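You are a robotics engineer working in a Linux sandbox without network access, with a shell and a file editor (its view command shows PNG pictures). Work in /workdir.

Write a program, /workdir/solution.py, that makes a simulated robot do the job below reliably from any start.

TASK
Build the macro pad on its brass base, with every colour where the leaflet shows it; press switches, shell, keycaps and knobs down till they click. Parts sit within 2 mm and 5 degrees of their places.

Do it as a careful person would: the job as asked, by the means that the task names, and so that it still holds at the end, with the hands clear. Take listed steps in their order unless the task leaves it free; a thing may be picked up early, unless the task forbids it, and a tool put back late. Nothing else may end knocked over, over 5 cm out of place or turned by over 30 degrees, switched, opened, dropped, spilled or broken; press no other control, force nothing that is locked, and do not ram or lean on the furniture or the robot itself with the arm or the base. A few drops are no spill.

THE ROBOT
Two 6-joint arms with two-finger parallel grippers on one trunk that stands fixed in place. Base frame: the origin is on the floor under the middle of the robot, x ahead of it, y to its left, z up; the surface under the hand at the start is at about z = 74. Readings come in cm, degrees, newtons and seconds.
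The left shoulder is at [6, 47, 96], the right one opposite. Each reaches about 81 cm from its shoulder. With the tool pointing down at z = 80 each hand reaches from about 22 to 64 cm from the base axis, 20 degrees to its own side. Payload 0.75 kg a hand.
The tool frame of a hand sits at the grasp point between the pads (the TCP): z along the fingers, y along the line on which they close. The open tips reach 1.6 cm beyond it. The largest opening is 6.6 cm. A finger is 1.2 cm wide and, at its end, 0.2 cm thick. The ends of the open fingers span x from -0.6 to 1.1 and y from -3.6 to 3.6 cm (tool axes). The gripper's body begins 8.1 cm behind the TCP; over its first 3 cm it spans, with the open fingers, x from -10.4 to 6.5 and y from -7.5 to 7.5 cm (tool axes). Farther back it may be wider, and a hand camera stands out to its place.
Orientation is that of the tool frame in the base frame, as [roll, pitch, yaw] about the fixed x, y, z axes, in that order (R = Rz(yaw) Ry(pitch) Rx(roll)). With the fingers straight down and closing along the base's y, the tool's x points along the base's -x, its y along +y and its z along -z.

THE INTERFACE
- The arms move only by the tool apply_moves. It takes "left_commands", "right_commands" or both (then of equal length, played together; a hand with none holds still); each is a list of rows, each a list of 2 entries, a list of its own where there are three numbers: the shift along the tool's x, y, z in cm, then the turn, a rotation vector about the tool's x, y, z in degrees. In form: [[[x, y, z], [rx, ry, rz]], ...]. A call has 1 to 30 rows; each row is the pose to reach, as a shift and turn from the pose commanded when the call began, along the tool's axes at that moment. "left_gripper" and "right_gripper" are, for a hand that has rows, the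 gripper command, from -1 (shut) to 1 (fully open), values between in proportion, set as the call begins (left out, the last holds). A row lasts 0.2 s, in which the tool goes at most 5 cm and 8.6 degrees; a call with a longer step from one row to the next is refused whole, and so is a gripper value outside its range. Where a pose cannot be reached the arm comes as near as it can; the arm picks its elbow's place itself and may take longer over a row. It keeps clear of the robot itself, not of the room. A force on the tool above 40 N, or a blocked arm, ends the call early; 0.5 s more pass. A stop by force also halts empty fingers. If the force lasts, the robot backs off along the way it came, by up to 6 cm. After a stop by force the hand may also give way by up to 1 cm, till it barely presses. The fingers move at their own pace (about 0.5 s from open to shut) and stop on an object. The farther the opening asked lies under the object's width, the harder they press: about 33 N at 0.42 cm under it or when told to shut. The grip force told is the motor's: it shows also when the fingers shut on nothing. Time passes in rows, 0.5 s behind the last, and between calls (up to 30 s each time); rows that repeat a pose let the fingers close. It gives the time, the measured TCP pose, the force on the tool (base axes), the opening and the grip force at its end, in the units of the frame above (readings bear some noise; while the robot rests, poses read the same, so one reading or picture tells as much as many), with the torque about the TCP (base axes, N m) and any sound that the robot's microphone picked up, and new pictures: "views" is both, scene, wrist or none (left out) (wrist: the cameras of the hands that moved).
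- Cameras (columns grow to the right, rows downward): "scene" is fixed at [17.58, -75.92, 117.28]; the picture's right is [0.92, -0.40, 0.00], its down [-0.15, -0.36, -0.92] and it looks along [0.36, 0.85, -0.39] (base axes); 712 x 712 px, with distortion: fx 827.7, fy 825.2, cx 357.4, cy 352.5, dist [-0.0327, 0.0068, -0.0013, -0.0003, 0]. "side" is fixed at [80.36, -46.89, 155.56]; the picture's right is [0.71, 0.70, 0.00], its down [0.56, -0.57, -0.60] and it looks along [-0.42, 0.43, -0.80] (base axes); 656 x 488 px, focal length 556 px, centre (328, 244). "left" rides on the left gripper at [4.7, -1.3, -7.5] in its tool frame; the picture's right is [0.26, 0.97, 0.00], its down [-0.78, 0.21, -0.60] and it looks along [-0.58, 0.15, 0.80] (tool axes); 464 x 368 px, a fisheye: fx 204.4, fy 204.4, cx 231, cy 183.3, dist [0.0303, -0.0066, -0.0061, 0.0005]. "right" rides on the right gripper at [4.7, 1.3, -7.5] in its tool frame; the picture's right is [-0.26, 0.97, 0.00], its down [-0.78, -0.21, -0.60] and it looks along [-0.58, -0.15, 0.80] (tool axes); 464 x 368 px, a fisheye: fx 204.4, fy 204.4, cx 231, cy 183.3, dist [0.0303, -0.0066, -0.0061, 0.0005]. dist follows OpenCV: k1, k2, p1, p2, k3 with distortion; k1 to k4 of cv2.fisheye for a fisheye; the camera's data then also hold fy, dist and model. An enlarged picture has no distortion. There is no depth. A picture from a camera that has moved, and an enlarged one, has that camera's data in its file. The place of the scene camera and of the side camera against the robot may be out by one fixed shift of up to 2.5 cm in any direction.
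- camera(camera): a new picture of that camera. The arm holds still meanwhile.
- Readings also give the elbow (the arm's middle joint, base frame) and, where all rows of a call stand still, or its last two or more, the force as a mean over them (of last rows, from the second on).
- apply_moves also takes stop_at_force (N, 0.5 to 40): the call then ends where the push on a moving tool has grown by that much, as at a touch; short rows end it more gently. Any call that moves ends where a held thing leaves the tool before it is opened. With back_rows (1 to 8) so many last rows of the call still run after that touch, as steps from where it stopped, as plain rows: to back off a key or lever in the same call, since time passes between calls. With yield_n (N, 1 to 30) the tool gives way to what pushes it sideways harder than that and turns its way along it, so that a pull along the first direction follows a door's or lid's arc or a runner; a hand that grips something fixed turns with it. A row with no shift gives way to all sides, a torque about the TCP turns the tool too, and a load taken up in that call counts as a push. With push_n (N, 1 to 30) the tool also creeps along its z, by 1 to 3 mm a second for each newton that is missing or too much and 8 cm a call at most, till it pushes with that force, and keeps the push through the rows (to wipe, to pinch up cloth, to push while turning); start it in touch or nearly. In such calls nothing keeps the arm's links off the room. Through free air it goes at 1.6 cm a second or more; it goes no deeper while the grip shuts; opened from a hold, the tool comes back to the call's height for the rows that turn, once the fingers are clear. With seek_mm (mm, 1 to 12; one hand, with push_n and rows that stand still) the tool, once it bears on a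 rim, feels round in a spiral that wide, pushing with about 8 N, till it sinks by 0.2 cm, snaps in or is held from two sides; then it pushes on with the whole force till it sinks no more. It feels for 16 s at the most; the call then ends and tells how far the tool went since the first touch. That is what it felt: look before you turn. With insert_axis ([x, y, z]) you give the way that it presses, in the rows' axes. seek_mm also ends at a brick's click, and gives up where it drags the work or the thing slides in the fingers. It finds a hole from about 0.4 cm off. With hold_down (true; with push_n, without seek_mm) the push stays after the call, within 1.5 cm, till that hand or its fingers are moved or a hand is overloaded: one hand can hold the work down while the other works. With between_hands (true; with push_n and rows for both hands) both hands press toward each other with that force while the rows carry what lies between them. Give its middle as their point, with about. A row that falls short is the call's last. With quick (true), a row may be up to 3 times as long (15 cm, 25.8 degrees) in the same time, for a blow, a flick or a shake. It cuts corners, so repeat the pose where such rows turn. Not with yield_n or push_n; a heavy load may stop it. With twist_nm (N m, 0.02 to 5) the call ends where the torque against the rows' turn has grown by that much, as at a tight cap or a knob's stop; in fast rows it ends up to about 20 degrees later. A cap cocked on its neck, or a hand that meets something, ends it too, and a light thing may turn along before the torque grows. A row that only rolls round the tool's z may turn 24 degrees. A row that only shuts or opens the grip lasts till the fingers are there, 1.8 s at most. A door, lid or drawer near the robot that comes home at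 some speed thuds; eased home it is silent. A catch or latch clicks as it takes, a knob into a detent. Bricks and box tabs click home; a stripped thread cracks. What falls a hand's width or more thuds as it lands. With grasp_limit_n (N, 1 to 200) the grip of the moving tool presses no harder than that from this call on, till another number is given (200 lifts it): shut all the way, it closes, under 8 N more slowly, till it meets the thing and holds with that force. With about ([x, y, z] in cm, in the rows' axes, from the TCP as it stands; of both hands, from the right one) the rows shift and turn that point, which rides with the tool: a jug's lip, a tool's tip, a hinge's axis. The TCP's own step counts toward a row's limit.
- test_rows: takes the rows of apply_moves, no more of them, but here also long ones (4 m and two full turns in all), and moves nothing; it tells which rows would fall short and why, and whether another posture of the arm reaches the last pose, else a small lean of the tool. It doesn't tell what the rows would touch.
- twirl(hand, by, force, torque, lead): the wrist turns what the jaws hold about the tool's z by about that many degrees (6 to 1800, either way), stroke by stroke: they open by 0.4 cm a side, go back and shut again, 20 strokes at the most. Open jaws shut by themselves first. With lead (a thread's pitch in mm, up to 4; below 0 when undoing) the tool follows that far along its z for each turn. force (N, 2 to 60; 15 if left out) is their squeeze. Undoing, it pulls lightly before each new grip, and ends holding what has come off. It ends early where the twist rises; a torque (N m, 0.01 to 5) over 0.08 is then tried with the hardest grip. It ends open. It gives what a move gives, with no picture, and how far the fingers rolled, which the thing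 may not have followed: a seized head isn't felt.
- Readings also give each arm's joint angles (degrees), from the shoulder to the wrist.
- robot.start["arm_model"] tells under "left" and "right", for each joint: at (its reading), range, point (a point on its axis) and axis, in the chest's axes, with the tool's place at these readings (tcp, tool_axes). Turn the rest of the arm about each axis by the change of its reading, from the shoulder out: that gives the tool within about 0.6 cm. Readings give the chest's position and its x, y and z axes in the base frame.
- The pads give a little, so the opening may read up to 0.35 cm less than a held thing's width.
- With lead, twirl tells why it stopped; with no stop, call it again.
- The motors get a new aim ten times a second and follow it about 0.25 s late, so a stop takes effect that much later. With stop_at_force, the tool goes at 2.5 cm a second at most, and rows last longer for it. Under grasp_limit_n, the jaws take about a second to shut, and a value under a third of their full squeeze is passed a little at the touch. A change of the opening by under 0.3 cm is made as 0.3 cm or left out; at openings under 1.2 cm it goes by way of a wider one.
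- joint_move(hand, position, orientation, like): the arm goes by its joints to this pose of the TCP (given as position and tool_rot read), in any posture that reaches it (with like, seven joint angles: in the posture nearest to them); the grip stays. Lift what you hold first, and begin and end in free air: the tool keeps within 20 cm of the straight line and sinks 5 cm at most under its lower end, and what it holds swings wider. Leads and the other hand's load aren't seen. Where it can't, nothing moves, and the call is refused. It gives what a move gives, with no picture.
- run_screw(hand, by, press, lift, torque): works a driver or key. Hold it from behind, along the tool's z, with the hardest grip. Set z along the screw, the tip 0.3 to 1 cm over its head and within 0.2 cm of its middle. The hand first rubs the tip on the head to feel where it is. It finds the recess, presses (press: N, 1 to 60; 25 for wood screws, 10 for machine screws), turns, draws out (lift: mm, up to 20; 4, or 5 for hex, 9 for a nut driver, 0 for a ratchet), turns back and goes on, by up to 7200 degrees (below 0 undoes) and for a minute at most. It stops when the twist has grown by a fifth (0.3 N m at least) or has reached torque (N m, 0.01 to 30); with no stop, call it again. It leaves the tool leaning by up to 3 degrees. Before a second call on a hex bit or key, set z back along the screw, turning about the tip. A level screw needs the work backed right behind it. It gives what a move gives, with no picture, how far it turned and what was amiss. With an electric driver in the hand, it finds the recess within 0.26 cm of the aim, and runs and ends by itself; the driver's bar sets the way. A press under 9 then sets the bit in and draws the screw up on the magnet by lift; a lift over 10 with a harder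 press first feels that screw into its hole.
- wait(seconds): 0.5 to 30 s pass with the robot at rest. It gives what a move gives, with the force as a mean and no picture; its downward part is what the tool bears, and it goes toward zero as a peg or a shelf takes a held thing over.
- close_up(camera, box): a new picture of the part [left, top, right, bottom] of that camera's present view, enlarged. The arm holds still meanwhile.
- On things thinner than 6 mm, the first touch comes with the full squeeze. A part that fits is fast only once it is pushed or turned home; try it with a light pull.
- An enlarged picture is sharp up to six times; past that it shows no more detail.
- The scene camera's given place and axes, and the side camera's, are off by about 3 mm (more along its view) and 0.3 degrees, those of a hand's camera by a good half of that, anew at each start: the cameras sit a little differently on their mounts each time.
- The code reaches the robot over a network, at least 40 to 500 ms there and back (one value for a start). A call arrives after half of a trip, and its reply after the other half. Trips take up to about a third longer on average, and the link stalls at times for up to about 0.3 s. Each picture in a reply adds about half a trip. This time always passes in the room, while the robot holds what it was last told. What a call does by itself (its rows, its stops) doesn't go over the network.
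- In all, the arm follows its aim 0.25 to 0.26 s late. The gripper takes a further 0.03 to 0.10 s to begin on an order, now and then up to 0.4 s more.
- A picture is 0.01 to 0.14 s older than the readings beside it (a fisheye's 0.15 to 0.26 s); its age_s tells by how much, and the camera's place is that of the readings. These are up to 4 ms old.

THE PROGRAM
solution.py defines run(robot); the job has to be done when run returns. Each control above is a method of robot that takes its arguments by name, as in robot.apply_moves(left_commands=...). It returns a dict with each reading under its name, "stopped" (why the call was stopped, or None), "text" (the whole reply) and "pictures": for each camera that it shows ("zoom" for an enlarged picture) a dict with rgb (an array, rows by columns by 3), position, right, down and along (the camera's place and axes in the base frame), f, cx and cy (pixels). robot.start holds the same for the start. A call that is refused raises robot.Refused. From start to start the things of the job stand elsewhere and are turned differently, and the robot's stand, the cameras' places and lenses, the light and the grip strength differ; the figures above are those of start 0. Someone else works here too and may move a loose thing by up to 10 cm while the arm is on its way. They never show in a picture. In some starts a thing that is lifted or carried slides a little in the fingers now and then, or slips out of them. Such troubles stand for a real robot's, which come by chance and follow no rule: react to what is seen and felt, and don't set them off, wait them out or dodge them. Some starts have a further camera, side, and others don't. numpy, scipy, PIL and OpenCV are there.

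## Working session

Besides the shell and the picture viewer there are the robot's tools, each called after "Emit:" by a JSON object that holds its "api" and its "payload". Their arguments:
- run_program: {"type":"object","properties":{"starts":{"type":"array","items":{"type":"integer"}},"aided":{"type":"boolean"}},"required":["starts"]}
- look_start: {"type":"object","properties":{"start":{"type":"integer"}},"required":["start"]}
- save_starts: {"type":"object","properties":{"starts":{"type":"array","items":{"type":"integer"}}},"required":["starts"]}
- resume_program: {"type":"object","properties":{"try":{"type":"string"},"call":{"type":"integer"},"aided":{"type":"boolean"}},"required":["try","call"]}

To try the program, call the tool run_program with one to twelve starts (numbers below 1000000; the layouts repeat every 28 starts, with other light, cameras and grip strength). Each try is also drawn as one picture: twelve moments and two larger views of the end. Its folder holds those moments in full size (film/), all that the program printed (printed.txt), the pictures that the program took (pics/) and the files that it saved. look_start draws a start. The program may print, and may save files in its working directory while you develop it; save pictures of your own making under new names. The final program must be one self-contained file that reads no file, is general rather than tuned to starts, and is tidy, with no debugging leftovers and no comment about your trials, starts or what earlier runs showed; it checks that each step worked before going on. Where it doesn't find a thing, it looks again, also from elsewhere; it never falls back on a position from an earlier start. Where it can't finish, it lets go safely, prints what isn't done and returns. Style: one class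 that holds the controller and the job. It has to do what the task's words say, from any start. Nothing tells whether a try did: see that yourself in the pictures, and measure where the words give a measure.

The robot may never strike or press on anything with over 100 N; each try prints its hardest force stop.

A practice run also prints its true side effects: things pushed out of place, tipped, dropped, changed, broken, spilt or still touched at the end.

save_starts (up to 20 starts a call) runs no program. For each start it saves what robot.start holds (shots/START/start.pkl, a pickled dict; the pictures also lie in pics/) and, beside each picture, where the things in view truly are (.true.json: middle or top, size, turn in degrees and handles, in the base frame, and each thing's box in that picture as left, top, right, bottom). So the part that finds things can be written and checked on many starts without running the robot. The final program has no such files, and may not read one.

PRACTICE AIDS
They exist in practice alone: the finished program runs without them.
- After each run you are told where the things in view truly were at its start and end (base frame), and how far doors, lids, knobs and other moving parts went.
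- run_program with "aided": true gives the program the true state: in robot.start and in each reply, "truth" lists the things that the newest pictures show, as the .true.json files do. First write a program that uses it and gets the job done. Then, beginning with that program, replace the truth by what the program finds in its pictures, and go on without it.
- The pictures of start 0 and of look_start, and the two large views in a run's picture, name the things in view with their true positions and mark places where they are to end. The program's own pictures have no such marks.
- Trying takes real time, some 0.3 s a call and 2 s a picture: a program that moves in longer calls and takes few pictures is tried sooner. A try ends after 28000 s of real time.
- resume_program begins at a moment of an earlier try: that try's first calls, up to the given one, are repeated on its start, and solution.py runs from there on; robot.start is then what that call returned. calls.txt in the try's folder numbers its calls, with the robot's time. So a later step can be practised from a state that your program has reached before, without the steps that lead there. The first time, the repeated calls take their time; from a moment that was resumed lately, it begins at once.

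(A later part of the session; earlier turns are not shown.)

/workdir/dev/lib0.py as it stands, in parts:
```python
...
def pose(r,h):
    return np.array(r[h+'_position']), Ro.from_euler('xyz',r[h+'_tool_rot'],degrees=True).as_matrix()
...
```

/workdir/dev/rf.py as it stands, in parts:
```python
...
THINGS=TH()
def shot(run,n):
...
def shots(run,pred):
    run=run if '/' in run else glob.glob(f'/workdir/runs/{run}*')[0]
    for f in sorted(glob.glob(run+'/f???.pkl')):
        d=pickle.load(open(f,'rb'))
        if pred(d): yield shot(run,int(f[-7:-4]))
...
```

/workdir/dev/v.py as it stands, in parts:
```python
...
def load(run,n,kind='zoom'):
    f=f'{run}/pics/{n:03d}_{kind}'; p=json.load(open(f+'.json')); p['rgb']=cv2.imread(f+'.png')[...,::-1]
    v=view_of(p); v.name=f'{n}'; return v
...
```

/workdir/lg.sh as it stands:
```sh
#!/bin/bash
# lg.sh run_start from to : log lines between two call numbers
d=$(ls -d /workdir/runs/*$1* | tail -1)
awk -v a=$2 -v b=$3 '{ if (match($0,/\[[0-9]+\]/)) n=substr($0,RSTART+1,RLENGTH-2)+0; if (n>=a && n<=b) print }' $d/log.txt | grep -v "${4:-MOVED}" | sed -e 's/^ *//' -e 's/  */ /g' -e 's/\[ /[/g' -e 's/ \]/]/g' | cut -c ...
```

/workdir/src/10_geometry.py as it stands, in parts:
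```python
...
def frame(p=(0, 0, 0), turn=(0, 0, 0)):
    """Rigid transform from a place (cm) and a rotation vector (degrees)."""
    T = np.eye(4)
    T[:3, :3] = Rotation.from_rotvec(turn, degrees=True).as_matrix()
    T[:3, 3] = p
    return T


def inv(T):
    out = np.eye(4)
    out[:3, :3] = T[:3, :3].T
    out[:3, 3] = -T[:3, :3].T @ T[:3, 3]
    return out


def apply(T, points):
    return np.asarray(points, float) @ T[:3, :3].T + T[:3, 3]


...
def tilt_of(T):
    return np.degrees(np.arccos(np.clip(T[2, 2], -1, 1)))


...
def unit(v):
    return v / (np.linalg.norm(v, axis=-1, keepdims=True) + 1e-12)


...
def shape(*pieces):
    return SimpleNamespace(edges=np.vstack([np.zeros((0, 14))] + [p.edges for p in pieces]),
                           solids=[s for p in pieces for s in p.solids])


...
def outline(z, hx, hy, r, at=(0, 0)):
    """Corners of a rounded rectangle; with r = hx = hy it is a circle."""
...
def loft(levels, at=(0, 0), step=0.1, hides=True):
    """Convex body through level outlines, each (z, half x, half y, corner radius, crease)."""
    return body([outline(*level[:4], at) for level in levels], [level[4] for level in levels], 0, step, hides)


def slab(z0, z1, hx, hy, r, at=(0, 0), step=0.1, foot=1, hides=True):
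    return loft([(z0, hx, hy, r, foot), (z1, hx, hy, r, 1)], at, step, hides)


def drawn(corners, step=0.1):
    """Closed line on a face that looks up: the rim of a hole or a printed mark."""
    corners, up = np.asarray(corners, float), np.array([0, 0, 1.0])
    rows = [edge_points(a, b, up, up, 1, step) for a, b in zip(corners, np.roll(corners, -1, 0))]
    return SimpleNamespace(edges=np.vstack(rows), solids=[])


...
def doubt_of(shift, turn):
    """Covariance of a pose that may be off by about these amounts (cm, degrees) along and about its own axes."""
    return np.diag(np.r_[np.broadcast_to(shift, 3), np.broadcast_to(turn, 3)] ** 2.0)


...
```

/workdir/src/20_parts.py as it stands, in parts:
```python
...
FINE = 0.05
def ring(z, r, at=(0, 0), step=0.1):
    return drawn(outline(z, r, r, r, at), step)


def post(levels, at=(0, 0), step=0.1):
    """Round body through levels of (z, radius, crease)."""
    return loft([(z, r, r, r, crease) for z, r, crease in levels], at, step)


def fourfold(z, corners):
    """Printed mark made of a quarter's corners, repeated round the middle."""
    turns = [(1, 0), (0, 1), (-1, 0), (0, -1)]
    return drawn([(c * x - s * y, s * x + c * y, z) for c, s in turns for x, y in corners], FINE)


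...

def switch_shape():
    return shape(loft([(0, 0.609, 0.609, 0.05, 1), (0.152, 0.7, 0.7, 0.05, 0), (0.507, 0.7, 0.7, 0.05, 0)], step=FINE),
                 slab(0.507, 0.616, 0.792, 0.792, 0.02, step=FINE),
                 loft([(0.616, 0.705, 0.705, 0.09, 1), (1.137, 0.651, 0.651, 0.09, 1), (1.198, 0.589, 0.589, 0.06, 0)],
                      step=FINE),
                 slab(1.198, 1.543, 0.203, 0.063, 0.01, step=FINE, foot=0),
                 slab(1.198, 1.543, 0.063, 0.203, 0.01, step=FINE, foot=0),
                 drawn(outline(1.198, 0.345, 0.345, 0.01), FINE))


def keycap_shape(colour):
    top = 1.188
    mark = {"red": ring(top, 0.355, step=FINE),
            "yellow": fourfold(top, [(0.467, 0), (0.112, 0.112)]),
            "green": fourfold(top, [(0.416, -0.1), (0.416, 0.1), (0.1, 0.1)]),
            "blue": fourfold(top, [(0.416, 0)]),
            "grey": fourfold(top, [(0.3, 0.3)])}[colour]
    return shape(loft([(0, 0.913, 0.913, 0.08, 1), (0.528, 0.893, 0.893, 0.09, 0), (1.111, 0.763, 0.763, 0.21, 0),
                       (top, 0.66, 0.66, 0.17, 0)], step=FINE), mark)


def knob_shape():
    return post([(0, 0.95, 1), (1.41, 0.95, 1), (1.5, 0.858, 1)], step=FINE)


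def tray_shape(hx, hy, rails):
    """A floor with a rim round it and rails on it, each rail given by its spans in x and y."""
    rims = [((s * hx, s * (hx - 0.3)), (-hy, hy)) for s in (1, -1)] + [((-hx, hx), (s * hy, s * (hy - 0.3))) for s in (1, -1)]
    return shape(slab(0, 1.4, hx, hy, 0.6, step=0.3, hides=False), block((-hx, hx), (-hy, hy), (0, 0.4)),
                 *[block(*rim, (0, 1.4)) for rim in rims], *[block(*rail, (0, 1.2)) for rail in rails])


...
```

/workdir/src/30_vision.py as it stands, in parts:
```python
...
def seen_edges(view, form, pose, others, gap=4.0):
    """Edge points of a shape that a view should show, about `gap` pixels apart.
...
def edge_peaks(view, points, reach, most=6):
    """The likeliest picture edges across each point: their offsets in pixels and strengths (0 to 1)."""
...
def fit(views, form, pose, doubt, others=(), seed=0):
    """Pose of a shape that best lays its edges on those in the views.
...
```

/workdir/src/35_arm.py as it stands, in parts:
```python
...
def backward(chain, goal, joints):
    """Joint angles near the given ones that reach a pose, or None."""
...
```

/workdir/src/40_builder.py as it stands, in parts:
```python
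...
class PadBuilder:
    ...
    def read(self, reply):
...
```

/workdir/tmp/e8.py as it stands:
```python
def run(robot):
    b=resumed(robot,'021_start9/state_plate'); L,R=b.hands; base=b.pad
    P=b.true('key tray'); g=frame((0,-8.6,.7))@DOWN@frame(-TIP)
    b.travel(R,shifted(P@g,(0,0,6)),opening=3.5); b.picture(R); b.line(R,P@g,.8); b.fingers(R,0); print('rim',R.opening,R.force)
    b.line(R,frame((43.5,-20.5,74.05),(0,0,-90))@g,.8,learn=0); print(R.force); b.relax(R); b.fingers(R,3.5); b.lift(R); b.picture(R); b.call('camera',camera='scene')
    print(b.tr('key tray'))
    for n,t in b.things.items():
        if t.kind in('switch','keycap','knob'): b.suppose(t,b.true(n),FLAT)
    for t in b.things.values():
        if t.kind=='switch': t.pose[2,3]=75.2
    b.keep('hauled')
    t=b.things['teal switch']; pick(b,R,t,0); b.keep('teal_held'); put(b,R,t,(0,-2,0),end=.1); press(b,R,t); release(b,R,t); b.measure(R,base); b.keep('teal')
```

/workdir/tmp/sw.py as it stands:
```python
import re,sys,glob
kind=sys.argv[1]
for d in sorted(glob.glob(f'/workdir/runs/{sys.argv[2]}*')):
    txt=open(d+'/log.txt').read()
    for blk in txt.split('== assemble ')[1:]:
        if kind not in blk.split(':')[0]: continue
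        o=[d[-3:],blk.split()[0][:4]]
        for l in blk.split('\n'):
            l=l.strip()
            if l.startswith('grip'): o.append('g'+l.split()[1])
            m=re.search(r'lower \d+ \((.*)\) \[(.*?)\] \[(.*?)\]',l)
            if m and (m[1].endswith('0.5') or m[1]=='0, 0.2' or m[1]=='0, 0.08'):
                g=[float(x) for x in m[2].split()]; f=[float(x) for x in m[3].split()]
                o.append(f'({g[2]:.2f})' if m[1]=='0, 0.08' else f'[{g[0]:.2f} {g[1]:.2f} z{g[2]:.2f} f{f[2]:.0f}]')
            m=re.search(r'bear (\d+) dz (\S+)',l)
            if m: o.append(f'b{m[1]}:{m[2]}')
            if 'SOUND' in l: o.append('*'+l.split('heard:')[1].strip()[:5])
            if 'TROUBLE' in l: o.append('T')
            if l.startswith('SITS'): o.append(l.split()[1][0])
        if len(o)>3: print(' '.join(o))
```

View /workdir/tmp/a.png

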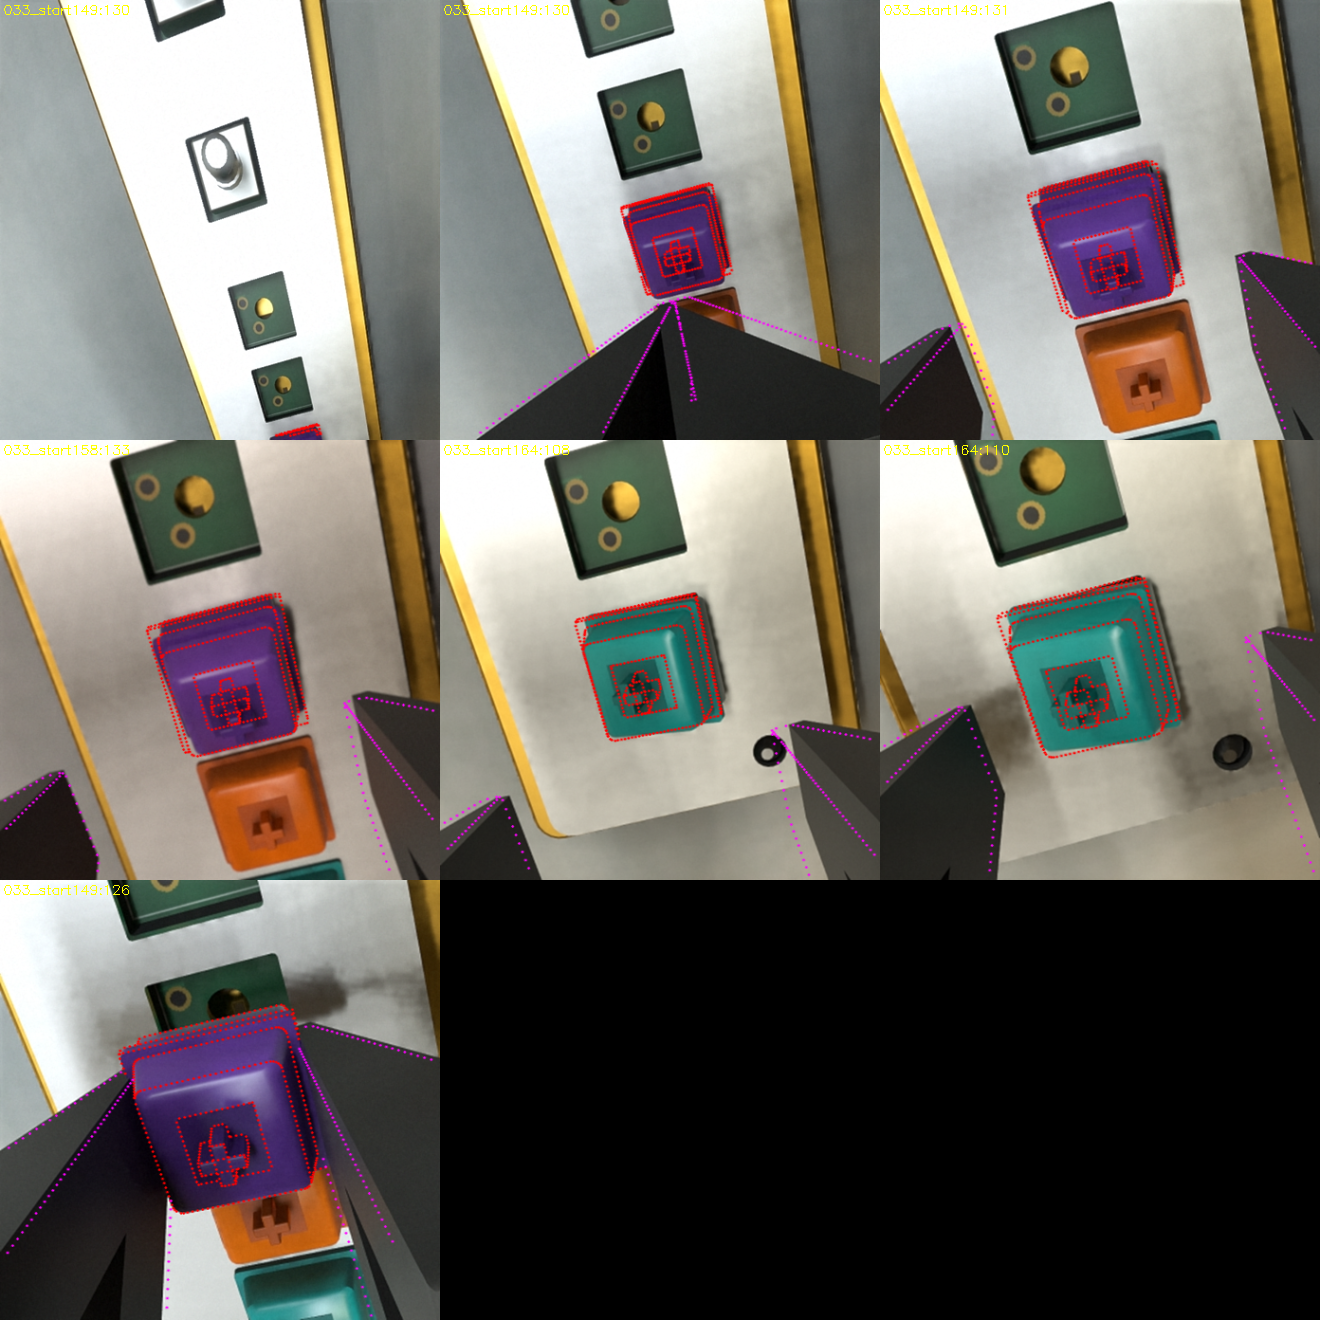

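```bash
cd /workdir
cat > tmp/r4.py <<'EOF'
exec(open('/workdir/dev/rf.py').read())
from multiprocessing import Pool
def tr(t,top): return frame((*t['centre'][:2],t['foot_top_z'][1]-top),(0,0,t['yaw']))
def make(g):
    def slopes(view):
        if view.slopes is None:
            x=view.rgb.astype(np.float32)+6
            level=cv2.GaussianBlur(x**g,(0,0),.9); norm=cv2.GaussianBlur(x**g,(0,0),7)**((.5-g)/g)*.5/g
            G=[cv2.Sobel(level,cv2.CV_32F,*d,ksize=3)/8*norm for d in((1,0),(0,1))]
            view.slopes=[(lambda m:m+1.6*(a-m))(a.mean(2,keepdims=True)) for a in G]
        return view.slopes
    return slopes
GS=(.5,1.,1.6,2.2)
def job(run):
    global slopes_of
    F=sorted(glob.glob(run+'/f???.pkl')); L=[pickle.load(open(f,'rb')) for f in F]; out=[]
    for i,d in enumerate(L[:-1]):
        th=THINGS[d['name']]
        if not th.small or not d['found'].ok or d['ctx']=='confirm': continue
        if d['ctx']=='measure' and (L[i+1]['ctx']!='measure_grip'): continue
        if d['ctx']=='measure_grip' and not(L[i+1]['name']=='brass base' and L[i-1]['name']=='brass base'): continue
        s=shot(run,int(F[i][-7:-4])); row=[]
        for g in GS:
            slopes_of=make(g)
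            for v in s.views: v.slopes=None
            f=fit(s.views,s.form,s.found.pose,doubt_of(.3,.5),s.others)
            if d['ctx']=='sits': ref=s.pose
            elif d['ctx']=='measure': ref=frame((*s.found.pose[:2,3],74+th.rest))
            else:
                pad=L[i+1]; ref=pad['found'].pose@inv(frame((*pad['true']['centre'][:2],74),(0,0,pad['true']['yaw'])))@tr(d['true'],th.top)
            row+=[f.pose[2,3]-ref[2,3],f.score]
        out.append((th.kind,d['ctx'],row))
    return out
with Pool(2) as p: R=sum(p.map(job,[f'/workdir/runs/033_start{n}' for n in (140,142,145,150,152,166)]),[])
for k in 'switch keycap knob'.split():
    for c in 'measure measure_grip sits'.split():
        a=np.array([r for kk,cc,r in R if kk==k and cc==c]); print(k,c,len(a),'z',np.median(a,0)[::2],'sd',a.std(0)[::2],'score',a.mean(0)[1::2])
EOF
OMP_NUM_THREADS=1 python3 tmp/r4.py
```

```text
switch measure 31 z [-0.01 -0.02 -0.02 -0.03] sd [0.18 0.18 0.18 0.18] score [0.55 0.55 0.54 0.52]
switch measure_grip 31 z [-0.15 -0.15 -0.16 -0.16] sd [0.04 0.04 0.03 0.03] score [0.49 0.49 0.48 0.46]
switch sits 31 z [-0.19 -0.19 -0.19 -0.19] sd [0.06 0.06 0.06 0.06] score [0.56 0.55 0.54 0.52]
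keycap measure 30 z [-0.04 -0.04 -0.05 -0.06] sd [0.47 0.47 0.47 0.47] score [0.79 0.78 0.77 0.75]
keycap measure_grip 31 z [-0.11 -0.11 -0.11 -0.1 ] sd [0.04 0.04 0.04 0.04] score [0.77 0.76 0.74 0.71]
keycap sits 31 z [-0.03 -0.04 -0.04 -0.05] sd [0.06 0.06 0.06 0.06] score [0.77 0.75 0.73 0.7 ]
knob measure 12 z [-0.1 -0.1 -0.1 -0.1] sd [0.18 0.18 0.18 0.18] score [0.62 0.62 0.61 0.6 ]
knob measure_grip 12 z [-0.11 -0.11 -0.11 -0.11] sd [0.04 0.03 0.03 0.03] score [0.58 0.57 0.57 0.55]
knob sits 12 z [-0.12 -0.12 -0.12 -0.11] sd [0.04 0.04 0.04 0.03] score [0.67 0.67 0.66 0.66]
```

```bash
cd /workdir && python3 - <<'EOF'
p='src/20_parts.py'; s=open(p).read()
a=s.index('def switch_shape'); b=s.index('def tray_shape')
s=s[:a]+'''def switch_shape():
    return shape(loft([(0, 0.6, 0.6, 0.05, 1), (0.15, 0.69, 0.69, 0.05, 0), (0.5, 0.69, 0.69, 0.05, 0)], step=FINE),
                 slab(0.5, 0.607, 0.78, 0.78, 0.02, step=FINE),
                 loft([(0.607, 0.695, 0.695, 0.09, 1), (1.12, 0.641, 0.641, 0.09, 1), (1.18, 0.58, 0.58, 0.06, 0)],
                      step=FINE),
                 slab(1.18, 1.52, 0.2, 0.062, 0.01, step=FINE, foot=0),
                 slab(1.18, 1.52, 0.062, 0.2, 0.01, step=FINE, foot=0),
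                 drawn(outline(1.18, 0.34, 0.34, 0.01), FINE))


def keycap_shape(colour):
    top = 1.175
    mark = {"red": ring(top, 0.35, step=FINE),
            "yellow": fourfold(top, [(0.46, 0), (0.11, 0.11)]),
            "green": fourfold(top, [(0.41, -0.1), (0.41, 0.1), (0.1, 0.1)]),
            "blue": fourfold(top, [(0.41, 0)]),
            "grey": fourfold(top, [(0.295, 0.295)])}[colour]
    return shape(loft([(0, 0.904, 0.904, 0.08, 1), (0.522, 0.884, 0.884, 0.09, 0), (1.1, 0.755, 0.755, 0.21, 0),
                       (top, 0.653, 0.653, 0.17, 0)], step=FINE), mark)


def knob_shape():
    return post([(0, 0.942, 1), (1.4, 0.942, 1), (1.49, 0.851, 1)], step=FINE)


'''+s[b:]
open(p,'w').write(s)
EOF
cat > tmp/r5.py <<'EOF'
exec(open('/workdir/dev/rf.py').read())
for run,n in [('033_start149',130),('033_start149',131),('033_start158',133),('033_start164',108),('033_start164',110),('033_start140',101),('033_start145',101)]:
    d=shot(run,n); out=[]
    for seed in range(4):
        f=fit(d.views,d.form,d.pose@frame((0,0,.6)) @frame((0,0,-.6)),doubt_of(.25,(10,10,3)),d.others,seed); out.append(f'{f.score:.2f} n{f.count} t{tilt_of(f.pose):.0f}')
    print(run,n,d.name,d.ctx,f'{d.found.score:.2f}',out)
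EOF
python3 tmp/r5.py
cat > tmp/r6.py <<'EOF'
# how often each edge of the switch model is found
exec(open('/workdir/dev/rf.py').read())
form=THINGS['teal switch'].form; acc={}
for n in (140,142,145,150,152,166):
    for d in shots(f'033_start{n}',lambda d:'switch' in d['name'] and d['found'].ok and d['ctx'] in('measure','measure_grip')):
        if d.n%3: continue
        f=fit(d.views,form,d.found.pose,doubt_of(.2,.5),d.others)
        for v in d.views:
            s=seen_edges(v,form,f.pose,d.others); pl,st=edge_peaks(v,s,4,4); like=(st*np.exp(-.5*(pl/1.2)**2)).max(1); off=pl[np.arange(len(pl)),(st*np.exp(-.5*(pl/3)**2)).argmax(1)]
            e=form.edges[s.rows]; eye=apply(inv(f.pose),v.T[:3,3]); look=unit(eye-e[:,:3]); sil=(look*e[:,6:9]).sum(1)*(look*e[:,9:12]).sum(1)<0
            for r,l,si in zip(e,like,sil):
                vert=abs(r[5])>.5
                acc.setdefault((round(r[2],2) if not vert else round(r[2]*2)/2,round(max(abs(r[0]),abs(r[1])),1),bool(vert),bool(si)),[]).append(l)
for k in sorted(acc):
    if len(acc[k])>100: print(*k,len(acc[k]),round(np.mean(acc[k]),2))
EOF
python3 tmp/r6.py
```

```text
033_start149 130 purple switch sits 0.37 ['0.32 n430 t10', '0.32 n432 t9', '0.32 n432 t9', '0.32 n430 t9']
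033_start149 131 purple switch measure 0.33 ['0.33 n451 t3', '0.26 n447 t11', '0.33 n453 t2', '0.33 n453 t2']
033_start158 133 purple switch measure 0.31 ['0.27 n487 t8', '0.31 n459 t1', '0.27 n486 t8', '0.27 n485 t8']
033_start164 108 teal switch measure 0.40 ['0.42 n479 t11', '0.43 n478 t11', '0.43 n479 t11', '0.43 n479 t11']
033_start164 110 teal switch measure 0.34 ['0.62 n504 t22', '0.62 n504 t22', '0.62 n503 t22', '0.62 n505 t22']
033_start140 101 black key tray measure 0.88 ['0.88 n264 t1', '0.88 n264 t1', '0.88 n264 t1', '0.88 n264 t1']
033_start145 101 brass base measure 0.69 ['0.69 n1271 t0', '0.69 n1271 t0', '0.69 n1270 t0', '0.69 n1270 t0']
0.15 0.7 False True 2103 0.62
0.5 0.7 True True 230 0.63
0.5 0.8 False True 3672 0.62
0.5 0.8 True True 131 0.27
0.61 0.7 False True 4234 0.56
0.61 0.8 False False 2435 0.61
0.61 0.8 False True 1971 0.77
1.0 0.2 True True 135 0.35
1.0 0.6 True True 185 0.58
1.0 0.7 True True 471 0.59
1.12 0.6 False False 3917 0.31
1.12 0.6 False True 3836 0.66
1.18 0.1 False True 366 0.29
1.18 0.2 False True 736 0.35
1.18 0.3 False False 4060 0.53
1.5 0.2 True True 1061 0.33
1.52 0.1 False False 870 0.42
1.52 0.1 False True 876 0.23
1.52 0.2 False False 785 0.49
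1.52 0.2 False True 815 0.3
```

```bash
cd /workdir && ./lg.sh 033_start149 84 135 'n0 0.0\|^err' | cut -c1-150; echo; ./lg.sh 033_start164 76 110 'n0 0.0\|MOVED.*base' | cut -c1-150
```

```text
[86] lower 6 (0, 0.08) [0. -0.06 0.01 0.01 -0.22 -0.01] [-2.3 0.8 -0.5] 5.38
grip 4.07 [1.7 -0.7 3.9]
[90] v38 measure_grip green board [55.06 41.68 78.13 -0.02 -0.4 -89.31] d [0.11 0.03 -0.01 0.03 -0.03 -0.12] 0.69 n689 0.5s 
[90] > insert left green board
[95] v39 measure_grip green board [25.06 -1.23 78.02 0.97 0.33 -89.1] d [-0. -0. -0.01 -0.01 0.11 0.03] 0.76 n687 0.1s 
[97] v40 measure brass base [29. -1.48 74.2 -0.41 -0.32 -89.24] d [0.05 0.03 0.2 -0.4 -0.32 -0.11] 0.74 n416 0.2s 
[97] v41 measure brass base [29. -1.48 74.2 -0.41 -0.36 -89.25] d [0.04 0.03 0.2 -0.41 -0.36 -0.11] 0.74 n418 0.2s 
err [0.25 0.6 0.01 0.71] tilt 0.0/0 hand [0.06 -0.03 -0.21 1.42 -1.59 -2.23]
[100] v42 measure_grip green board [28.87 -1.16 77.1 1.1 0.2 -89.19] d [0. -0. 0. 0. -0.08 -0.03] 0.77 n692 0.2s 
[102] v43 measure brass base [28.95 -1.56 74.02 -0.19 -0.11 -89.4] d [-0.01 -0.06 0.01 -0.19 -0.11 -0.11] 0.59 n281 0.3s 
[102] v44 measure brass base [29.28 -2.27 74.05 -0.37 0.84 -89.75] d [0.33 -0.77 0.05 -0.36 0.83 -0.46] 0.81 n75 0.1s 
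err [0.6 -0.06 0.01 0.15] tilt 0.0/0 hand [0.01 0.04 -0.26 2.3 -1.62 -2.34]
STOPPED 106 stopped in row 5 (left hand): the held thing left the tool; the commanded pose is now the measured one
[106] TROUBLE in insert: stopped in row 5 (left hand): the held thing left the tool; the commanded pose is now the measured one
[106] > recover left
[106] > let_go left
[111] > recover right
== assemble green board: call 111 t 174
[111] > assemble green board
[111] > look_out left [29.33 -2.29 74.]
[114] v45 confirm green board [29.94 -2.33 75.42 0.26 0.65 93.89] d [-0.14 0.21 0.22 0.25 0.66 -1.05] 0.54 n544 0.3s NO
[114] v46 confirm green board [29.95 -2.33 75.39 -0.07 0.06 -86.16] d [-0.14 0.21 0.19 -0.07 0.06 -1.1] 0.76 n512 0.1s 
err [0.05 0.58 -0.13 -0.15] tilt 0.1/0 hand [0.01 0.04 -0.28 2.32 -1.59 -2.33]
[114] > seize left green board hold [0. 0. 0. 0. 0. 180.] cost -0.15
[118] v47 measure green board [30.14 -2.3 75.45 0.2 -0.26 -85.8] d [0.19 0.02 0.08 0.24 -0.31 0.35] 0.75 n765 0.2s 
[118] v48 measure green board [30.14 -2.3 75.45 0.2 -0.28 -85.8] d [0.19 0.02 0.08 0.24 -0.33 0.35] 0.74 n765 0.2s 
err [0.25 0.56 -0.11 0.23] tilt 0.5/0 hand [-0. 0.03 -0.34 2.45 -1.92 -2.28]
[121] lower 3 (np.float64(3.3000000000000003), 0.2) [-0.01 -0.05 3.33 0.34 0.16 -0.07] [-0.3 0.7 1.2] 5.4
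[123] v49 measure green board [30.14 -2.34 75.43 0.03 -0.48 -85.64] d [-0.01 -0. 0.04 0.07 0.02 0.13] 0.73 n769 0.1s 
[123] v50 measure green board [30.14 -2.34 75.43 0.04 -0.47 -85.64] d [-0.01 -0. 0.04 0.09 0.03 0.13] 0.73 n769 0.2s 
err [0.25 0.56 -0.11 0.31] tilt 0.4/0 hand [0.02 0.03 -0.37 2.34 -1.9 -2.29]
[130] lower 7 (0, 0.08) [-0.05 -0.06 -0.01 0.46 0.56 -0.15] [-2. 5.7 0.8] 5.4
grip 4.07 [-1. 0.8 1.7]
[134] v51 measure_grip green board [30.05 -2.11 77.94 0.62 0.03 -85.23] d [-0.04 0.05 -0. -0.03 0.25 0.23] 0.77 n687 0.2s 
[134] > insert left green board

[77] v41 measure green board [50.29 45.76 75.37 0.02 0.16 -177.85] d [0.01 -0.21 -0.11 -1.05 0.27 0.51] 0.82 n790 0.2s 
[77] v42 measure green board [50.29 45.76 75.37 -0. 0.17 -177.85] d [0.01 -0.21 -0.11 -1.07 0.27 0.51] 0.82 n790 0.2s 
err [-0.1 0.05 0.04 0.87] tilt 0.6/0 hand [-0.06 -0.02 -0.19 2.14 0.63 -1.2]
[82] lower 5 (np.float64(3.3000000000000003), 0.2) [-0.04 0.01 3.27 -0.2 0.34 -0.07] [-2. 0.2 1.4] 5.38
[84] v43 measure green board [50.3 45.86 75.42 0.56 -0.05 -178.] d [0. 0.01 -0.01 -0.01 -0. 0.13] 0.80 n797 0.1s 
[84] v44 measure green board [50.3 45.86 75.42 0.56 -0.05 -178.] d [0. 0.01 -0.01 -0.01 -0.01 0.13] 0.80 n795 0.2s 
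err [-0.1 0.06 0.04 0.87] tilt 0.6/0 hand [-0.06 -0.02 -0.18 2.17 0.62 -1.28]
[89] lower 5 (0, 0.08) [0.01 0.02 0.02 0.19 0.66 -0.24] [0.6 -0.6 1.1] 5.38
MOVED 90 green pad board [50.4, 45.8, 76.6] -179.0 -> [50.6, 44.8, 76.1] 178.0 tilt 3 [74.4, 77.8]
[90] TROUBLE in seize: the grip on the green board missed
[90] > recover left
[94] > recover right
== assemble green board: call 94 t 156
[94] > assemble green board
[94] > look_out left [50.3 45.86 74.]
[97] v45 confirm green board [50.37 44.87 75.03 -0.18 3.36 177.77] d [0.32 0.02 -0.17 -0.15 3.36 0.99] 0.80 n399 0.1s 
[97] v46 confirm green board [50.37 44.87 75.14 0.56 3.82 -2.21] d [0.32 0.03 -0.06 0.59 3.81 0.98] 0.57 n373 0.3s 
err [-0.17 0.07 0.65 -0.22] tilt 3.2/3 hand [-0.06 -0.02 -0.18 2.18 0.49 -1.28]
[97] > seize left green board hold [1.5 0. 0. 0. 0. -0.] cost 0.22
[101] v47 measure green board [50.44 44.91 74.96 0.47 3.27 178.44] d [0.01 0.04 -0.09 0.68 0.04 0.62] 0.81 n741 0.2s 
[101] v48 measure green board [50.44 44.91 74.96 0.51 3.27 178.44] d [0.01 0.04 -0.09 0.72 0.04 0.62] 0.81 n740 0.2s 
err [-0.13 0.09 0.63 0.26] tilt 3.2/3 hand [-0.04 -0.02 -0.11 1.98 0.42 -1.42]
[104] lower 3 (np.float64(3.3000000000000003), 0.2) [-0.01 -0.02 3.33 -0.05 0.26 0.04] [0.8 -0.6 0.7] 5.35
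[106] v49 measure green board [50.45 44.88 75.01 0.35 3.19 178.32] d [-0.02 -0.01 -0.02 0.1 -0.01 0.06] 0.80 n761 0.1s 
[106] v50 measure green board [50.45 44.88 75.01 0.39 3.19 178.32] d [-0.02 -0.01 -0.02 0.14 -0.01 0.06] 0.80 n761 0.2s 
err [-0.15 0.07 0.63 0.25] tilt 3.3/3 hand [-0.04 -0.01 -0.1 1.89 0.49 -1.46]
```

```bash
cd /workdir && for k in keycap knob shell plate board; do python3 tmp/sw.py $k 033 | cut -c1-130 | sed -e 's/\*snap/*/' | awk '{printf "%s | ", $0; if (NR%2==0) print ""}'; echo; done
```

```text
140 red (-0.03) g1.66 [-0.06 -0.01 z0.06 f3] * b8:-0.12 T | 140 yell (0.01) g1.63 [-0.06 0.04 z0.04 f1] * b8:-0.13 T | 
140 gree (-0.11) g1.71 [-0.05 0.06 z0.01 f1] b8:-0.04 * b14:-0.15 T | 140 blue (-0.10) g1.71 [-0.04 0.12 z0.05 f2] b8:-0.09 * b14:-0.20 T | 
140 grey (-0.04) g1.68 [-0.01 0.08 z0.08 f6] b8:-0.02 * b14:-0.11 T | 142 red (-0.09) g1.68 [0.02 0.02 z0.03 f0] * b8:-0.14 T | 
142 yell (0.04) g1.6 [0.01 0.00 z0.05 f3] * b8:-0.11 T | 142 gree (0.04) g1.64 [0.03 0.04 z0.02 f1] * b8:-0.09 T | 
142 blue (-0.02) g1.66 [0.01 0.04 z0.07 f2] * b8:-0.13 T | 142 grey (0.08) g1.6 [-0.01 0.02 z0.05 f4] * b8:-0.13 T | 
145 red (0.04) g1.7 [0.05 0.13 z0.03 f3] * b8:-0.11 T | 145 yell (0.03) g1.7 [0.01 0.04 z0.08 f8] * b8:-0.13 T | 
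145 gree (0.02) g1.7 [-0.02 0.06 z0.05 f2] b8:-0.05 * b14:-0.13 T | 145 blue (-0.14) g1.73 [0.03 0.05 z0.05 f2] b8:-0.03 * b14:-0.12 T | 
145 grey (-0.03) g1.7 [0.02 0.03 z0.08 f4] b8:-0.02 * b14:-0.19 T | 150 red (-0.12) g1.73 [-0.01 0.03 z0.02 f2] b8:-0.10 * b14:-0.22 T | 
150 yell (-0.02) g1.73 [0.02 0.06 z0.03 f1] b8:-0.07 * b14:-0.23 T | 150 gree (-0.01) g1.7 [0.00 0.05 z0.08 f1] b8:-0.13 * b14:-0.24 T | 
150 blue (0.03) g1.73 [-0.02 0.05 z0.04 f1] b8:-0.05 * b14:-0.13 T | 150 grey (-0.10) g1.73 [0.03 0.06 z0.06 f1] b8:-0.04 * b14:-0.13 T | 
152 red (0.05) g1.7 [0.07 -0.32 z0.09 f10] b8:-0.28 b14:-0.16 b20:-0.20 [-0.12 -0.12 z-0.03 f2] b8:-0.01 b14:-0.01 b20:-0.02 b26:- | 152 red (0.02) g1.62 [0.06 0.00 z-0.13 f10] * b8:-0.11 T | 
152 yell (0.05) g1.62 [0.05 -0.02 z0.04 f1] * b8:-0.18 T | 152 gree (0.07) g1.73 [0.03 -0.03 z0.05 f0] * b8:-0.23 T | 
152 blue (0.07) g1.73 [0.01 -0.02 z0.05 f2] b8:-0.10 * b14:-0.14 T | 152 grey (0.04) g1.73 [0.03 -0.01 z0.02 f2] * b8:-0.15 T | 
166 red (0.05) g1.71 [0.02 0.01 z0.07 f1] b8:-0.14 * b14:-0.36 T | 166 yell (0.05) g1.68 [-0.00 -0.07 z0.00 f4] * b8:-0.17 T | 
166 gree (-0.07) g1.71 [-0.01 0.01 z0.00 f3] b8:-0.07 * b14:-0.25 T | 166 blue (-0.21) g1.71 [0.06 -0.03 z0.01 f2] * b8:-0.14 T | 
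166 grey (0.02) g1.65 [0.04 -0.03 z0.05 f4] * b8:-0.16 T | 
140 gold (-0.17) g1.8 [-0.05 0.03 z0.03 f1] b8:-0.07 * b14:-0.08 T | 140 silv (-0.12) g1.8 [-0.08 0.03 z0.02 f4] b8:-0.03 * b14:-0.11 T (0.02) g0.26 (0.08) g0.25 (-0.08) g5.19 | 
142 gold (-0.01) g1.78 [-0.02 -0.00 z-0.01 f2] * b8:-0.13 T | 142 silv (-0.01) g1.8 [0.04 -0.03 z0.03 f2] * b8:-0.10 T (0.03) g0.26 (-0.05) g0.24 (-0.04) g5.18 | 
145 gold (-0.17) g1.79 [-0.06 -0.00 z0.03 f6] b8:-0.01 * b14:-0.12 T | 145 silv (-0.01) g1.79 [-0.03 0.02 z0.02 f5] b8:-0.02 * b14:-0.08 T (-0.05) g0.25 (0.08) g0.25 (-0.07) g5.2 | 
150 gold (0.04) g1.8 [-0.08 0.04 z0.03 f1] * b8:-0.20 T | 150 silv (-0.05) g1.8 [-0.02 0.05 z0.00 f3] * b8:-0.10 T (-0.10) g0.26 (0.05) g5.18 | 
152 gold (-0.12) g1.81 [0.04 -0.02 z-0.02 f2] b8:-0.04 * b14:-0.10 T | 152 silv (0.06) g1.81 [0.06 -0.03 z0.01 f1] b8:-0.08 * b14:-0.11 T (-0.02) g0.24 (0.01) g5.18 | 
166 gold (0.03) g1.79 [0.04 0.03 z0.02 f1] * b8:-0.16 T | 166 silv (-0.01) g1.79 [0.04 -0.01 z0.01 f5] * b8:-0.14 T (-0.00) g0.25 (-0.15) g5.18 | 

140 crea (0.08) g5.13 [-0.07 -0.06 z0.10 f6] b8:0.00 * b14:-0.13 T | 141 crea (-0.06) g5.12 [-0.06 -0.13 z0.72 f10] T | 
141 crea [0.12 -0.16 z1.32 f19] T | 141 crea [0.08 -0.12 z1.43 f18] T | 
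141 crea [0.09 -0.17 z1.56 f14] T | 141 crea [0.12 -0.32 z1.58 f11] T T | 
142 crea (0.03) g5.12 [-0.09 0.10 z0.06 f6] b8:-0.21 * b14:-0.17 T | 145 crea (-0.01) g5.13 [0.04 -0.02 z0.15 f6] b8:-0.03 * b14:-0.12 T | 
150 crea (0.07) g5.11 [0.01 -0.07 z0.18 f4] b8:-0.10 * b14:-0.12 T | 152 crea (0.02) g5.13 [0.04 -0.05 z0.09 f6] b8:-0.02 * b14:-0.08 T | 
166 crea (-0.07) g5.12 [-0.05 -0.06 z0.15 f11] b8:0.00 b14:-0.01 * b20:-0.07 T | 
140 silv (-0.01) g0.56 (0.01) g4.09 [-0.04 0.02 z0.10 f12] b8:-0.09 T | 141 silv (-0.04) g0.56 (0.05) g4.08 [-0.18 -0.10 z0.07 f9] b8:0.00 T | 
142 silv (0.03) g0.56 (-0.08) g4.08 [0.04 0.10 z0.08 f7] b8:-0.08 T | 145 silv (0.01) g0.55 (-0.09) g4.07 [0.00 0.02 z0.21 f11] b8:-0.01 T | 
147 silv (-0.11) g0.56 (-0.07) g4.09 [-0.02 -0.02 z0.22 f7] b8:-0.02 T | 149 silv (-0.29) g4.07 [0.04 0.06 z0.38 f13] b8:-0.01 T | 
150 silv (0.08) g0.55 (-0.03) g4.08 [0.03 0.00 z0.06 f6] b8:-0.02 T | 152 silv (-0.15) g4.08 [-0.04 -0.08 z0.26 f11] b8:-0.02 T | 
154 silv (-0.07) g0.56 (0.02) g4.08 [-0.01 -0.02 z0.06 f1] b8:-0.10 T | 158 silv (-0.15) g0.55 (-0.05) g4.08 [0.14 -0.06 z0.27 f10] b8:-0.01 T | 
164 silv (-0.15) g0.56 (0.01) g4.09 [0.12 -0.02 z0.14 f6] b8:-0.06 T | 166 silv (-0.10) g0.56 (-0.38) g4.09 [-0.03 -0.14 z0.55 f5] T | 
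166 silv [-0.03 -0.13 z0.40 f11] b8:-0.02 T | 
140 gree (-0.14) g5.18 (0.06) g4.09 [0.03 0.07 z0.07 f5] b8:-0.03 T | 141 gree (-0.28) g5.18 (-0.07) g4.08 [-0.01 -0.02 z0.13 f4] b8:-0.02 T | 
142 gree (0.00) g5.18 (-0.03) g4.08 [0.03 0.04 z0.05 f2] b8:-0.05 T | 145 gree (0.03) g5.17 (-0.11) g4.07 [0.04 -0.00 z0.29 f10] b8:0.00 T | 
147 gree (0.02) g5.18 (-0.09) g4.09 [0.03 -0.04 z0.06 f2] b8:-0.04 T | 149 gree (-0.14) g5.18 (0.01) g4.07 T | 
149 gree (-0.01) g4.07 [-0.01 0.00 z0.06 f2] b8:-0.09 T | 150 gree (0.06) g5.18 (-0.10) g4.08 [0.01 -0.05 z0.07 f1] b8:-0.01 T | 
152 gree (0.04) g5.18 (0.07) g4.08 [0.01 -0.01 z0.09 f10] b8:-0.04 T | 154 gree (-0.23) g5.18 (0.06) g4.08 [-0.03 -0.15 z0.58 f8] T | 
154 gree [0.04 -0.08 z0.57 f7] T | 154 gree [0.01 -0.05 z-0.02 f2] b8:-0.02 T | 
158 gree (-0.09) g5.17 (-0.04) g4.1 [-0.11 -0.05 z0.07 f8] b8:-0.01 T | 164 gree (0.05) g5.18 (0.02) T | 
164 gree (-0.09) g4.09 [0.15 -0.03 z0.01 f4] b8:-0.21 N | 166 gree (-0.03) g5.18 (0.07) g4.09 [-0.00 -0.09 z0.62 f9] T | 
166 gree [0.03 -0.08 z0.61 f10] T | 166 gree [-0.00 -0.05 z0.41 f8] T | 
166 gree [-0.06 -0.04 z0.02 f6] b8:-0.01 T | 
```

```bash
cd /workdir && ./lg.sh 033_start152 512 556 'n0 0.0\|^err' | cut -c1-150 | tail -27; echo; ./lg.sh 033_start166 80 146 'n0 0.0\|recover\|measure_grip\|assem' | cut -c1-150
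```

```text
[520] v155 measure brass base [28.96 -1.46 73.97 0.19 -0.76 -88.5] d [0.1 0.01 -0.02 0.18 -0.76 0.45] 0.57 n1535 1.2s 
[520] v156 measure brass base [28.98 -1.46 73.97 0.28 -1.27 -88.55] d [0.12 0.01 -0.03 0.26 -1.28 0.4] 0.57 n1580 1.4s 
err [0.06 -0.27 -0. 0.09] tilt 0.0/0 hand [0.04 0.09 -0.13 -0.33 -0.89 -1.43]
[522] v157 measure_grip red keycap [28.8 4.96 77.98 -0.75 0.08 -89.23] d [-0. -0. 0. -0.16 0.03 0.12] 0.76 n188 0.1s 
[524] v158 measure brass base [28.88 -1.48 73.98 0.05 -0.11 -88.88] d [0.02 -0. -0.02 0.03 -0.11 0.03] 0.65 n1376 0.7s 
[524] v159 measure brass base [28.89 -1.48 73.98 0.06 -0.24 -88.88] d [0.02 -0. -0.02 0.05 -0.24 0.03] 0.65 n1369 1.4s 
err [0.06 -0.27 -0. 0.1] tilt 0.0/0 hand [0.04 0.09 -0.12 -0.26 -0.83 -1.44]
[529] lower 5 (0.55, 0.04) [0.05 -0.35 0.07 -1.41 0.45 -0.15] [-2.3 -5.2 8.9] 1.7
[532] lower 3 (0.0, 0.2, 0.5) [0.07 -0.32 0.09 -1.41 0.45 -0.25] [-0.6 -6.9 10.3] 1.7
[533] bear 8 dz -0.28 [-1.5 -2.6 12.6] 1.7
[534] bear 14 dz -0.16 [0.7 2.7 18.2] 1.73
[535] bear 20 dz -0.20 [3.1 5.4 23.4] 1.73
[535] > let_go right
[538] > tap right red keycap
[545] lower 5 (0.55,) [0. -0.06 0.62 -0.58 0.1 -0.05] [-0.2 -0.6 0.8] 0.0
[547] lower 2 (0, 0.2) [-0.12 -0.12 -0.03 -0.99 0.49 0.14] [-1.4 -1.4 2.4] 0.0
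[548] bear 8 dz -0.01 [0.2 0.1 14.] 0.0
[549] bear 14 dz -0.01 [-0.2 -1.2 18.7] 0.0
[550] bear 20 dz -0.02 [-1.2 -0.4 29.] 0.0
[551] bear 26 dz -0.01 [0.1 2.5 35.] 0.0
[555] v160 sits brass base [28.86 -1.43 74. 0.12 0.32 -88.88] d [-0.01 0.04 -0. 0.1 0.32 0.03] 0.55 n1507 0.8s 
[555] v161 sits red keycap [28.66 4.91 76.84 0.15 0.6 -89.39] d [-0.09 -0.05 0.07 0.03 0.28 -0.51] 0.51 n98 0.2s 
SITS True [0.6 -0.1 0.14 -0.] 0
[555] TROUBLE in assemble: the red keycap isn't home
[555] > recover left
[555] > recover right
== assemble red keycap: call 557 t 898

[80] > insert left green board
[88] v35 measure brass base [28.26 -1.61 74.27 -0.42 -0.44 -93.22] d [0.37 -0.21 0.27 -0.41 -0.44 -1.06] 0.73 n347 0.2s 
[88] v36 measure brass base [28.26 -1.61 74.27 -0.41 -0.39 -93.22] d [0.37 -0.21 0.27 -0.4 -0.4 -1.05] 0.73 n348 0.2s 
err [-0.15 0.08 -0. -0.06] tilt 0.0/0 hand [-0.25 0.31 -0.27 -3.66 -0.36 1.44]
[93] v38 measure brass base [27.95 -1.45 74.01 -0.22 -0.05 -92.18] d [-0. -0.03 0.01 -0.21 -0.05 -0.12] 0.61 n293 0.3s 
[93] v39 measure brass base [28.22 -2.03 74.05 -0.33 0.85 -92.24] d [0.27 -0.62 0.05 -0.33 0.85 -0.18] 0.81 n121 0.3s 
err [0.15 -0.45 0. -0.35] tilt 0.0/0 hand [-0.29 0.37 -0.31 -2.78 -0.41 1.33]
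[96] lower 3 (0.9, 0.04) [-0.01 -0.03 0.69 0.08 0.01 -0.24] [-2.7 5.5 1.1] 4.09
[98] lower 2 (0.0, 0.2, 0.5) [-0. -0.09 0.62 -0.11 0.02 -0.03] [-1. 1.2 9.] 4.09
[98] TROUBLE in insert: the green board doesn't slide into its place
[101] > insert left green board
[107] v41 measure brass base [28.16 -1.65 73.69 -0.14 1.38 -92.53] d [-0.09 0.3 -0.31 -0.14 1.38 -0.18] 0.59 n322 0.2s 
[107] v42 measure brass base [27.97 -1.29 74. 0.04 -0.29 -92.33] d [-0.27 0.65 -0. 0.04 -0.29 0.02] 0.75 n355 0.2s 
err [-0.13 0.13 0. -0.55] tilt 0.0/0 hand [-0.26 0.32 -0.29 -3.06 -0.35 1.11]
[112] v44 measure brass base [27.99 -1.35 73.96 -0.02 -0.37 -92.53] d [0.01 0.02 -0.04 -0.01 -0.37 0.02] 0.61 n299 0.3s 
[112] v45 measure brass base [28.23 -1.73 74.01 -0.12 0.91 -93.15] d [0.26 -0.37 0.01 -0.12 0.91 -0.6] 0.81 n122 0.1s 
err [0.17 -0.19 0. -1.24] tilt 0.0/0 hand [-0.29 0.35 -0.29 -2.2 -0.62 1.02]
[117] lower 5 (0.9, 0.04) [0.03 -0. 0.75 -1.11 -0.54 0.05] [-0.2 0.6 0.1] 4.09
[120] lower 3 (0.0, 0.2, 0.5) [0.03 -0.08 0.61 -1.3 -0.43 0.15] [-1.1 4.2 9.5] 4.09
[120] TROUBLE in insert: the green board doesn't slide into its place
[123] > insert left green board
[129] v47 measure brass base [28.06 -1.32 74.05 0.09 0.15 -92.74] d [-0.21 0.37 0.05 0.09 0.14 0.5] 0.74 n328 0.1s 
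[129] v48 measure brass base [28.06 -1.32 74.03 0.05 -1.04 -92.69] d [-0.21 0.37 0.03 0.04 -1.04 0.54] 0.76 n323 0.2s 
err [0.09 -0.04 0. -2.21] tilt 0.0/0 hand [-0.17 0.24 -0.38 -2.03 -0.81 -0.31]
[134] v50 measure brass base [28.11 -1.43 73.96 0.16 -0.41 -94.02] d [-0.07 0.1 -0.04 0.16 -0.4 0.19] 0.67 n298 0.1s 
[134] v51 measure brass base [28.41 -2.02 74.03 -0.21 0.86 -94.56] d [0.22 -0.48 0.03 -0.21 0.86 -0.36] 0.81 n118 0.1s 
err [0.35 -0.45 0. -2.67] tilt 0.0/0 hand [-0.2 0.29 -0.4 -1.19 -0.98 -0.42]
[141] lower 7 (0.9, 0.04) [-0. -0.08 0.84 0.27 -0.02 -0.02] [-0.1 0. 0.1] 4.09
[145] lower 4 (0.0, 0.2, 0.5) [-0. -0.05 0.41 0.39 0.27 0.07] [-1.2 2.9 8.2] 4.09
[145] TROUBLE in insert: the green board doesn't slide into its place
```

```bash
cd /workdir && cat > tmp/j.py <<'EOF'
exec(open('/workdir/dev/rf.py').read())
run=sorted(glob.glob(f'/workdir/runs/*{sys.argv[1]}*'))[-1]; h=int(sys.argv[2]); a,b=map(int,sys.argv[3:5])
st=pickle.load(open(sorted(glob.glob(run+'/state_*'))[0],'rb')); ch=st['hands'][h].chain
LAG=np.array([-0.06,-1.15,-0.3,0,0,0]); last=None
for n,c,H in pickle.load(open(run+'/joints.pkl','rb')):
    q,f,T,C=H[h]
    if a<=n<=b:
        aim=backward(ch,C,q); print(n,'p',T[:3,3],'dq',q-last[0] if last else '','daim',aim-last[1] if last else '','slack',aim-q-LAG,f.round())
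    last=q,backward(ch,C,q) if a-3<=n<=b else None
EOF
python3 tmp/j.py 033_start152 1 521 530 | sed -e 's/  */ /g'; echo; ./lg.sh 033_start166 195 222 'n0 0.0\|recover\|measure\|assem\|err' | tail -4;  python3 tmp/j.py 033_start166 0 208 221 | sed -e 's/  */ /g'
```

```text
[210] lower 3 (np.float64(1.25), 0.2) [0.1 -0.07 1.12 0.09 0. -0.04] [-5.7 3.8 -0.2] 5.38
[218] lower 6 (0, 0.08) [-0.05 -0.03 -0.38 0.09 0.41 -0.02] [-1.6 0.5 -0.2] 5.38
grip 4.09 [0.5 -0.9 0.8]
[222] > insert left silver plate
208 p [56.15 21.34 78.39] dq [ 0.14 0.47 -0.25 -0.12 -1.77 0.22] daim [ 0.56 0.93 -1.56 -1.03 0.73 0.4 ] slack [ 0.15 0.59 -0.9 -0.02 2.29 0.04] [-5. 3. 1.]
209 p [56.11 21.29 78.14] dq [ 0.06 0.39 -0.28 0.01 0.11 -0.04] daim [-0.09 0.4 0. 0.11 -2.01 -0. ] slack [ 0. 0.6 -0.62 0.07 0.17 0.08] [-5. 4. 2.]
210 p [56.05 21.31 77.8 ] dq [ 0.02 0.68 -0.67 -0. 0.57 0.01] daim [ 0.02 0.3 0. 0. -0.02 -0.05] slack [ 0.01 0.22 0.05 0.08 -0.43 0.02] [-6. 4. -0.]
213 p [55.9 21.35 77.36] dq [-0. 0.39 0.11 0.11 -0.1 0.09] daim [-0. 0.21 0. 0.02 0.19 -0.02] slack [ 0.01 0.05 -0.06 -0.01 -0.13 -0.1 ] [-0. -0. 1.]
214 p [55.85 21.35 76.86] dq [ 0.02 0.38 0.25 -0.01 -0.62 0.27] daim [ 0.02 0.67 -0. -0.02 0. 0.05] slack [ 0. 0.33 -0.32 -0.02 0.49 -0.32] [-6. 3. 0.]
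215 p [55.98 21.21 76.69] dq [ 0.08 0.54 -0.74 -0.05 0.1 -0.21] daim [-0.01 0.33 -0. -0. -0.32 0.04] slack [-0.08 0.12 0.43 0.03 0.07 -0.06] [-7. 4. 1.]
216 p [55.86 21.37 76.64] dq [-0.08 0.1 -0.08 -0.01 0.55 -0.28] daim [-0.01 0.15 0. -0.03 -0.5 0.02] slack [-0.01 0.17 0.51 0.01 -0.99 0.24] [ 2. -1. 0.]
217 p [55.74 21.45 76.38] dq [-0.03 -0.02 0.57 0.05 -0.44 0.29] daim [-0.02 -0. 0. -0. 0.61 -0.12] slack [-0. 0.19 -0.06 -0.04 0.07 -0.17] [-0. 0. -0.]
218 p [55.89 21.33 76.33] dq [ 0.02 -0.12 0.33 0.03 -0.94 -0.07] daim [-0.01 -0. 0. -0. 0.02 0.02] slack [-0.03 0.31 -0.39 -0.08 1.03 -0.07] [-2. 0. -0.]
219 p [55.86 21.38 76.33] dq [ 0.01 0.04 -0.07 -0.13 0.22 0.05] daim [-0. -0. 0. -0.02 -0.74 0.1 ] slack [-0.05 0.27 -0.32 0.02 0.08 -0.02] [ 0. -1. 1.]
220 p [55.66 21.54 78.72] dq [-0.03 -2.27 -0.31 0.02 3.29 -0.22] daim [-0. 0. 0. -0. -0. 0.] slack [-0.02 2.54 -0.01 0. -3.21 0.2 ] [ 2. -2. -2.]Traceback (most recent call last):
  File "/workdir/tmp/j.py", line 8, in <module>
    aim=backward(ch,C,q); print(n,'p',T[:3,3],'dq',q-last[0] if last else '','daim',aim-last[1] if last else '','slack',aim-q-LAG,f.round())
                                                                                    ~~~^~~~~~~~
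TypeError: unsupported operand type(s) for -: 'float' and 'NoneType'
```

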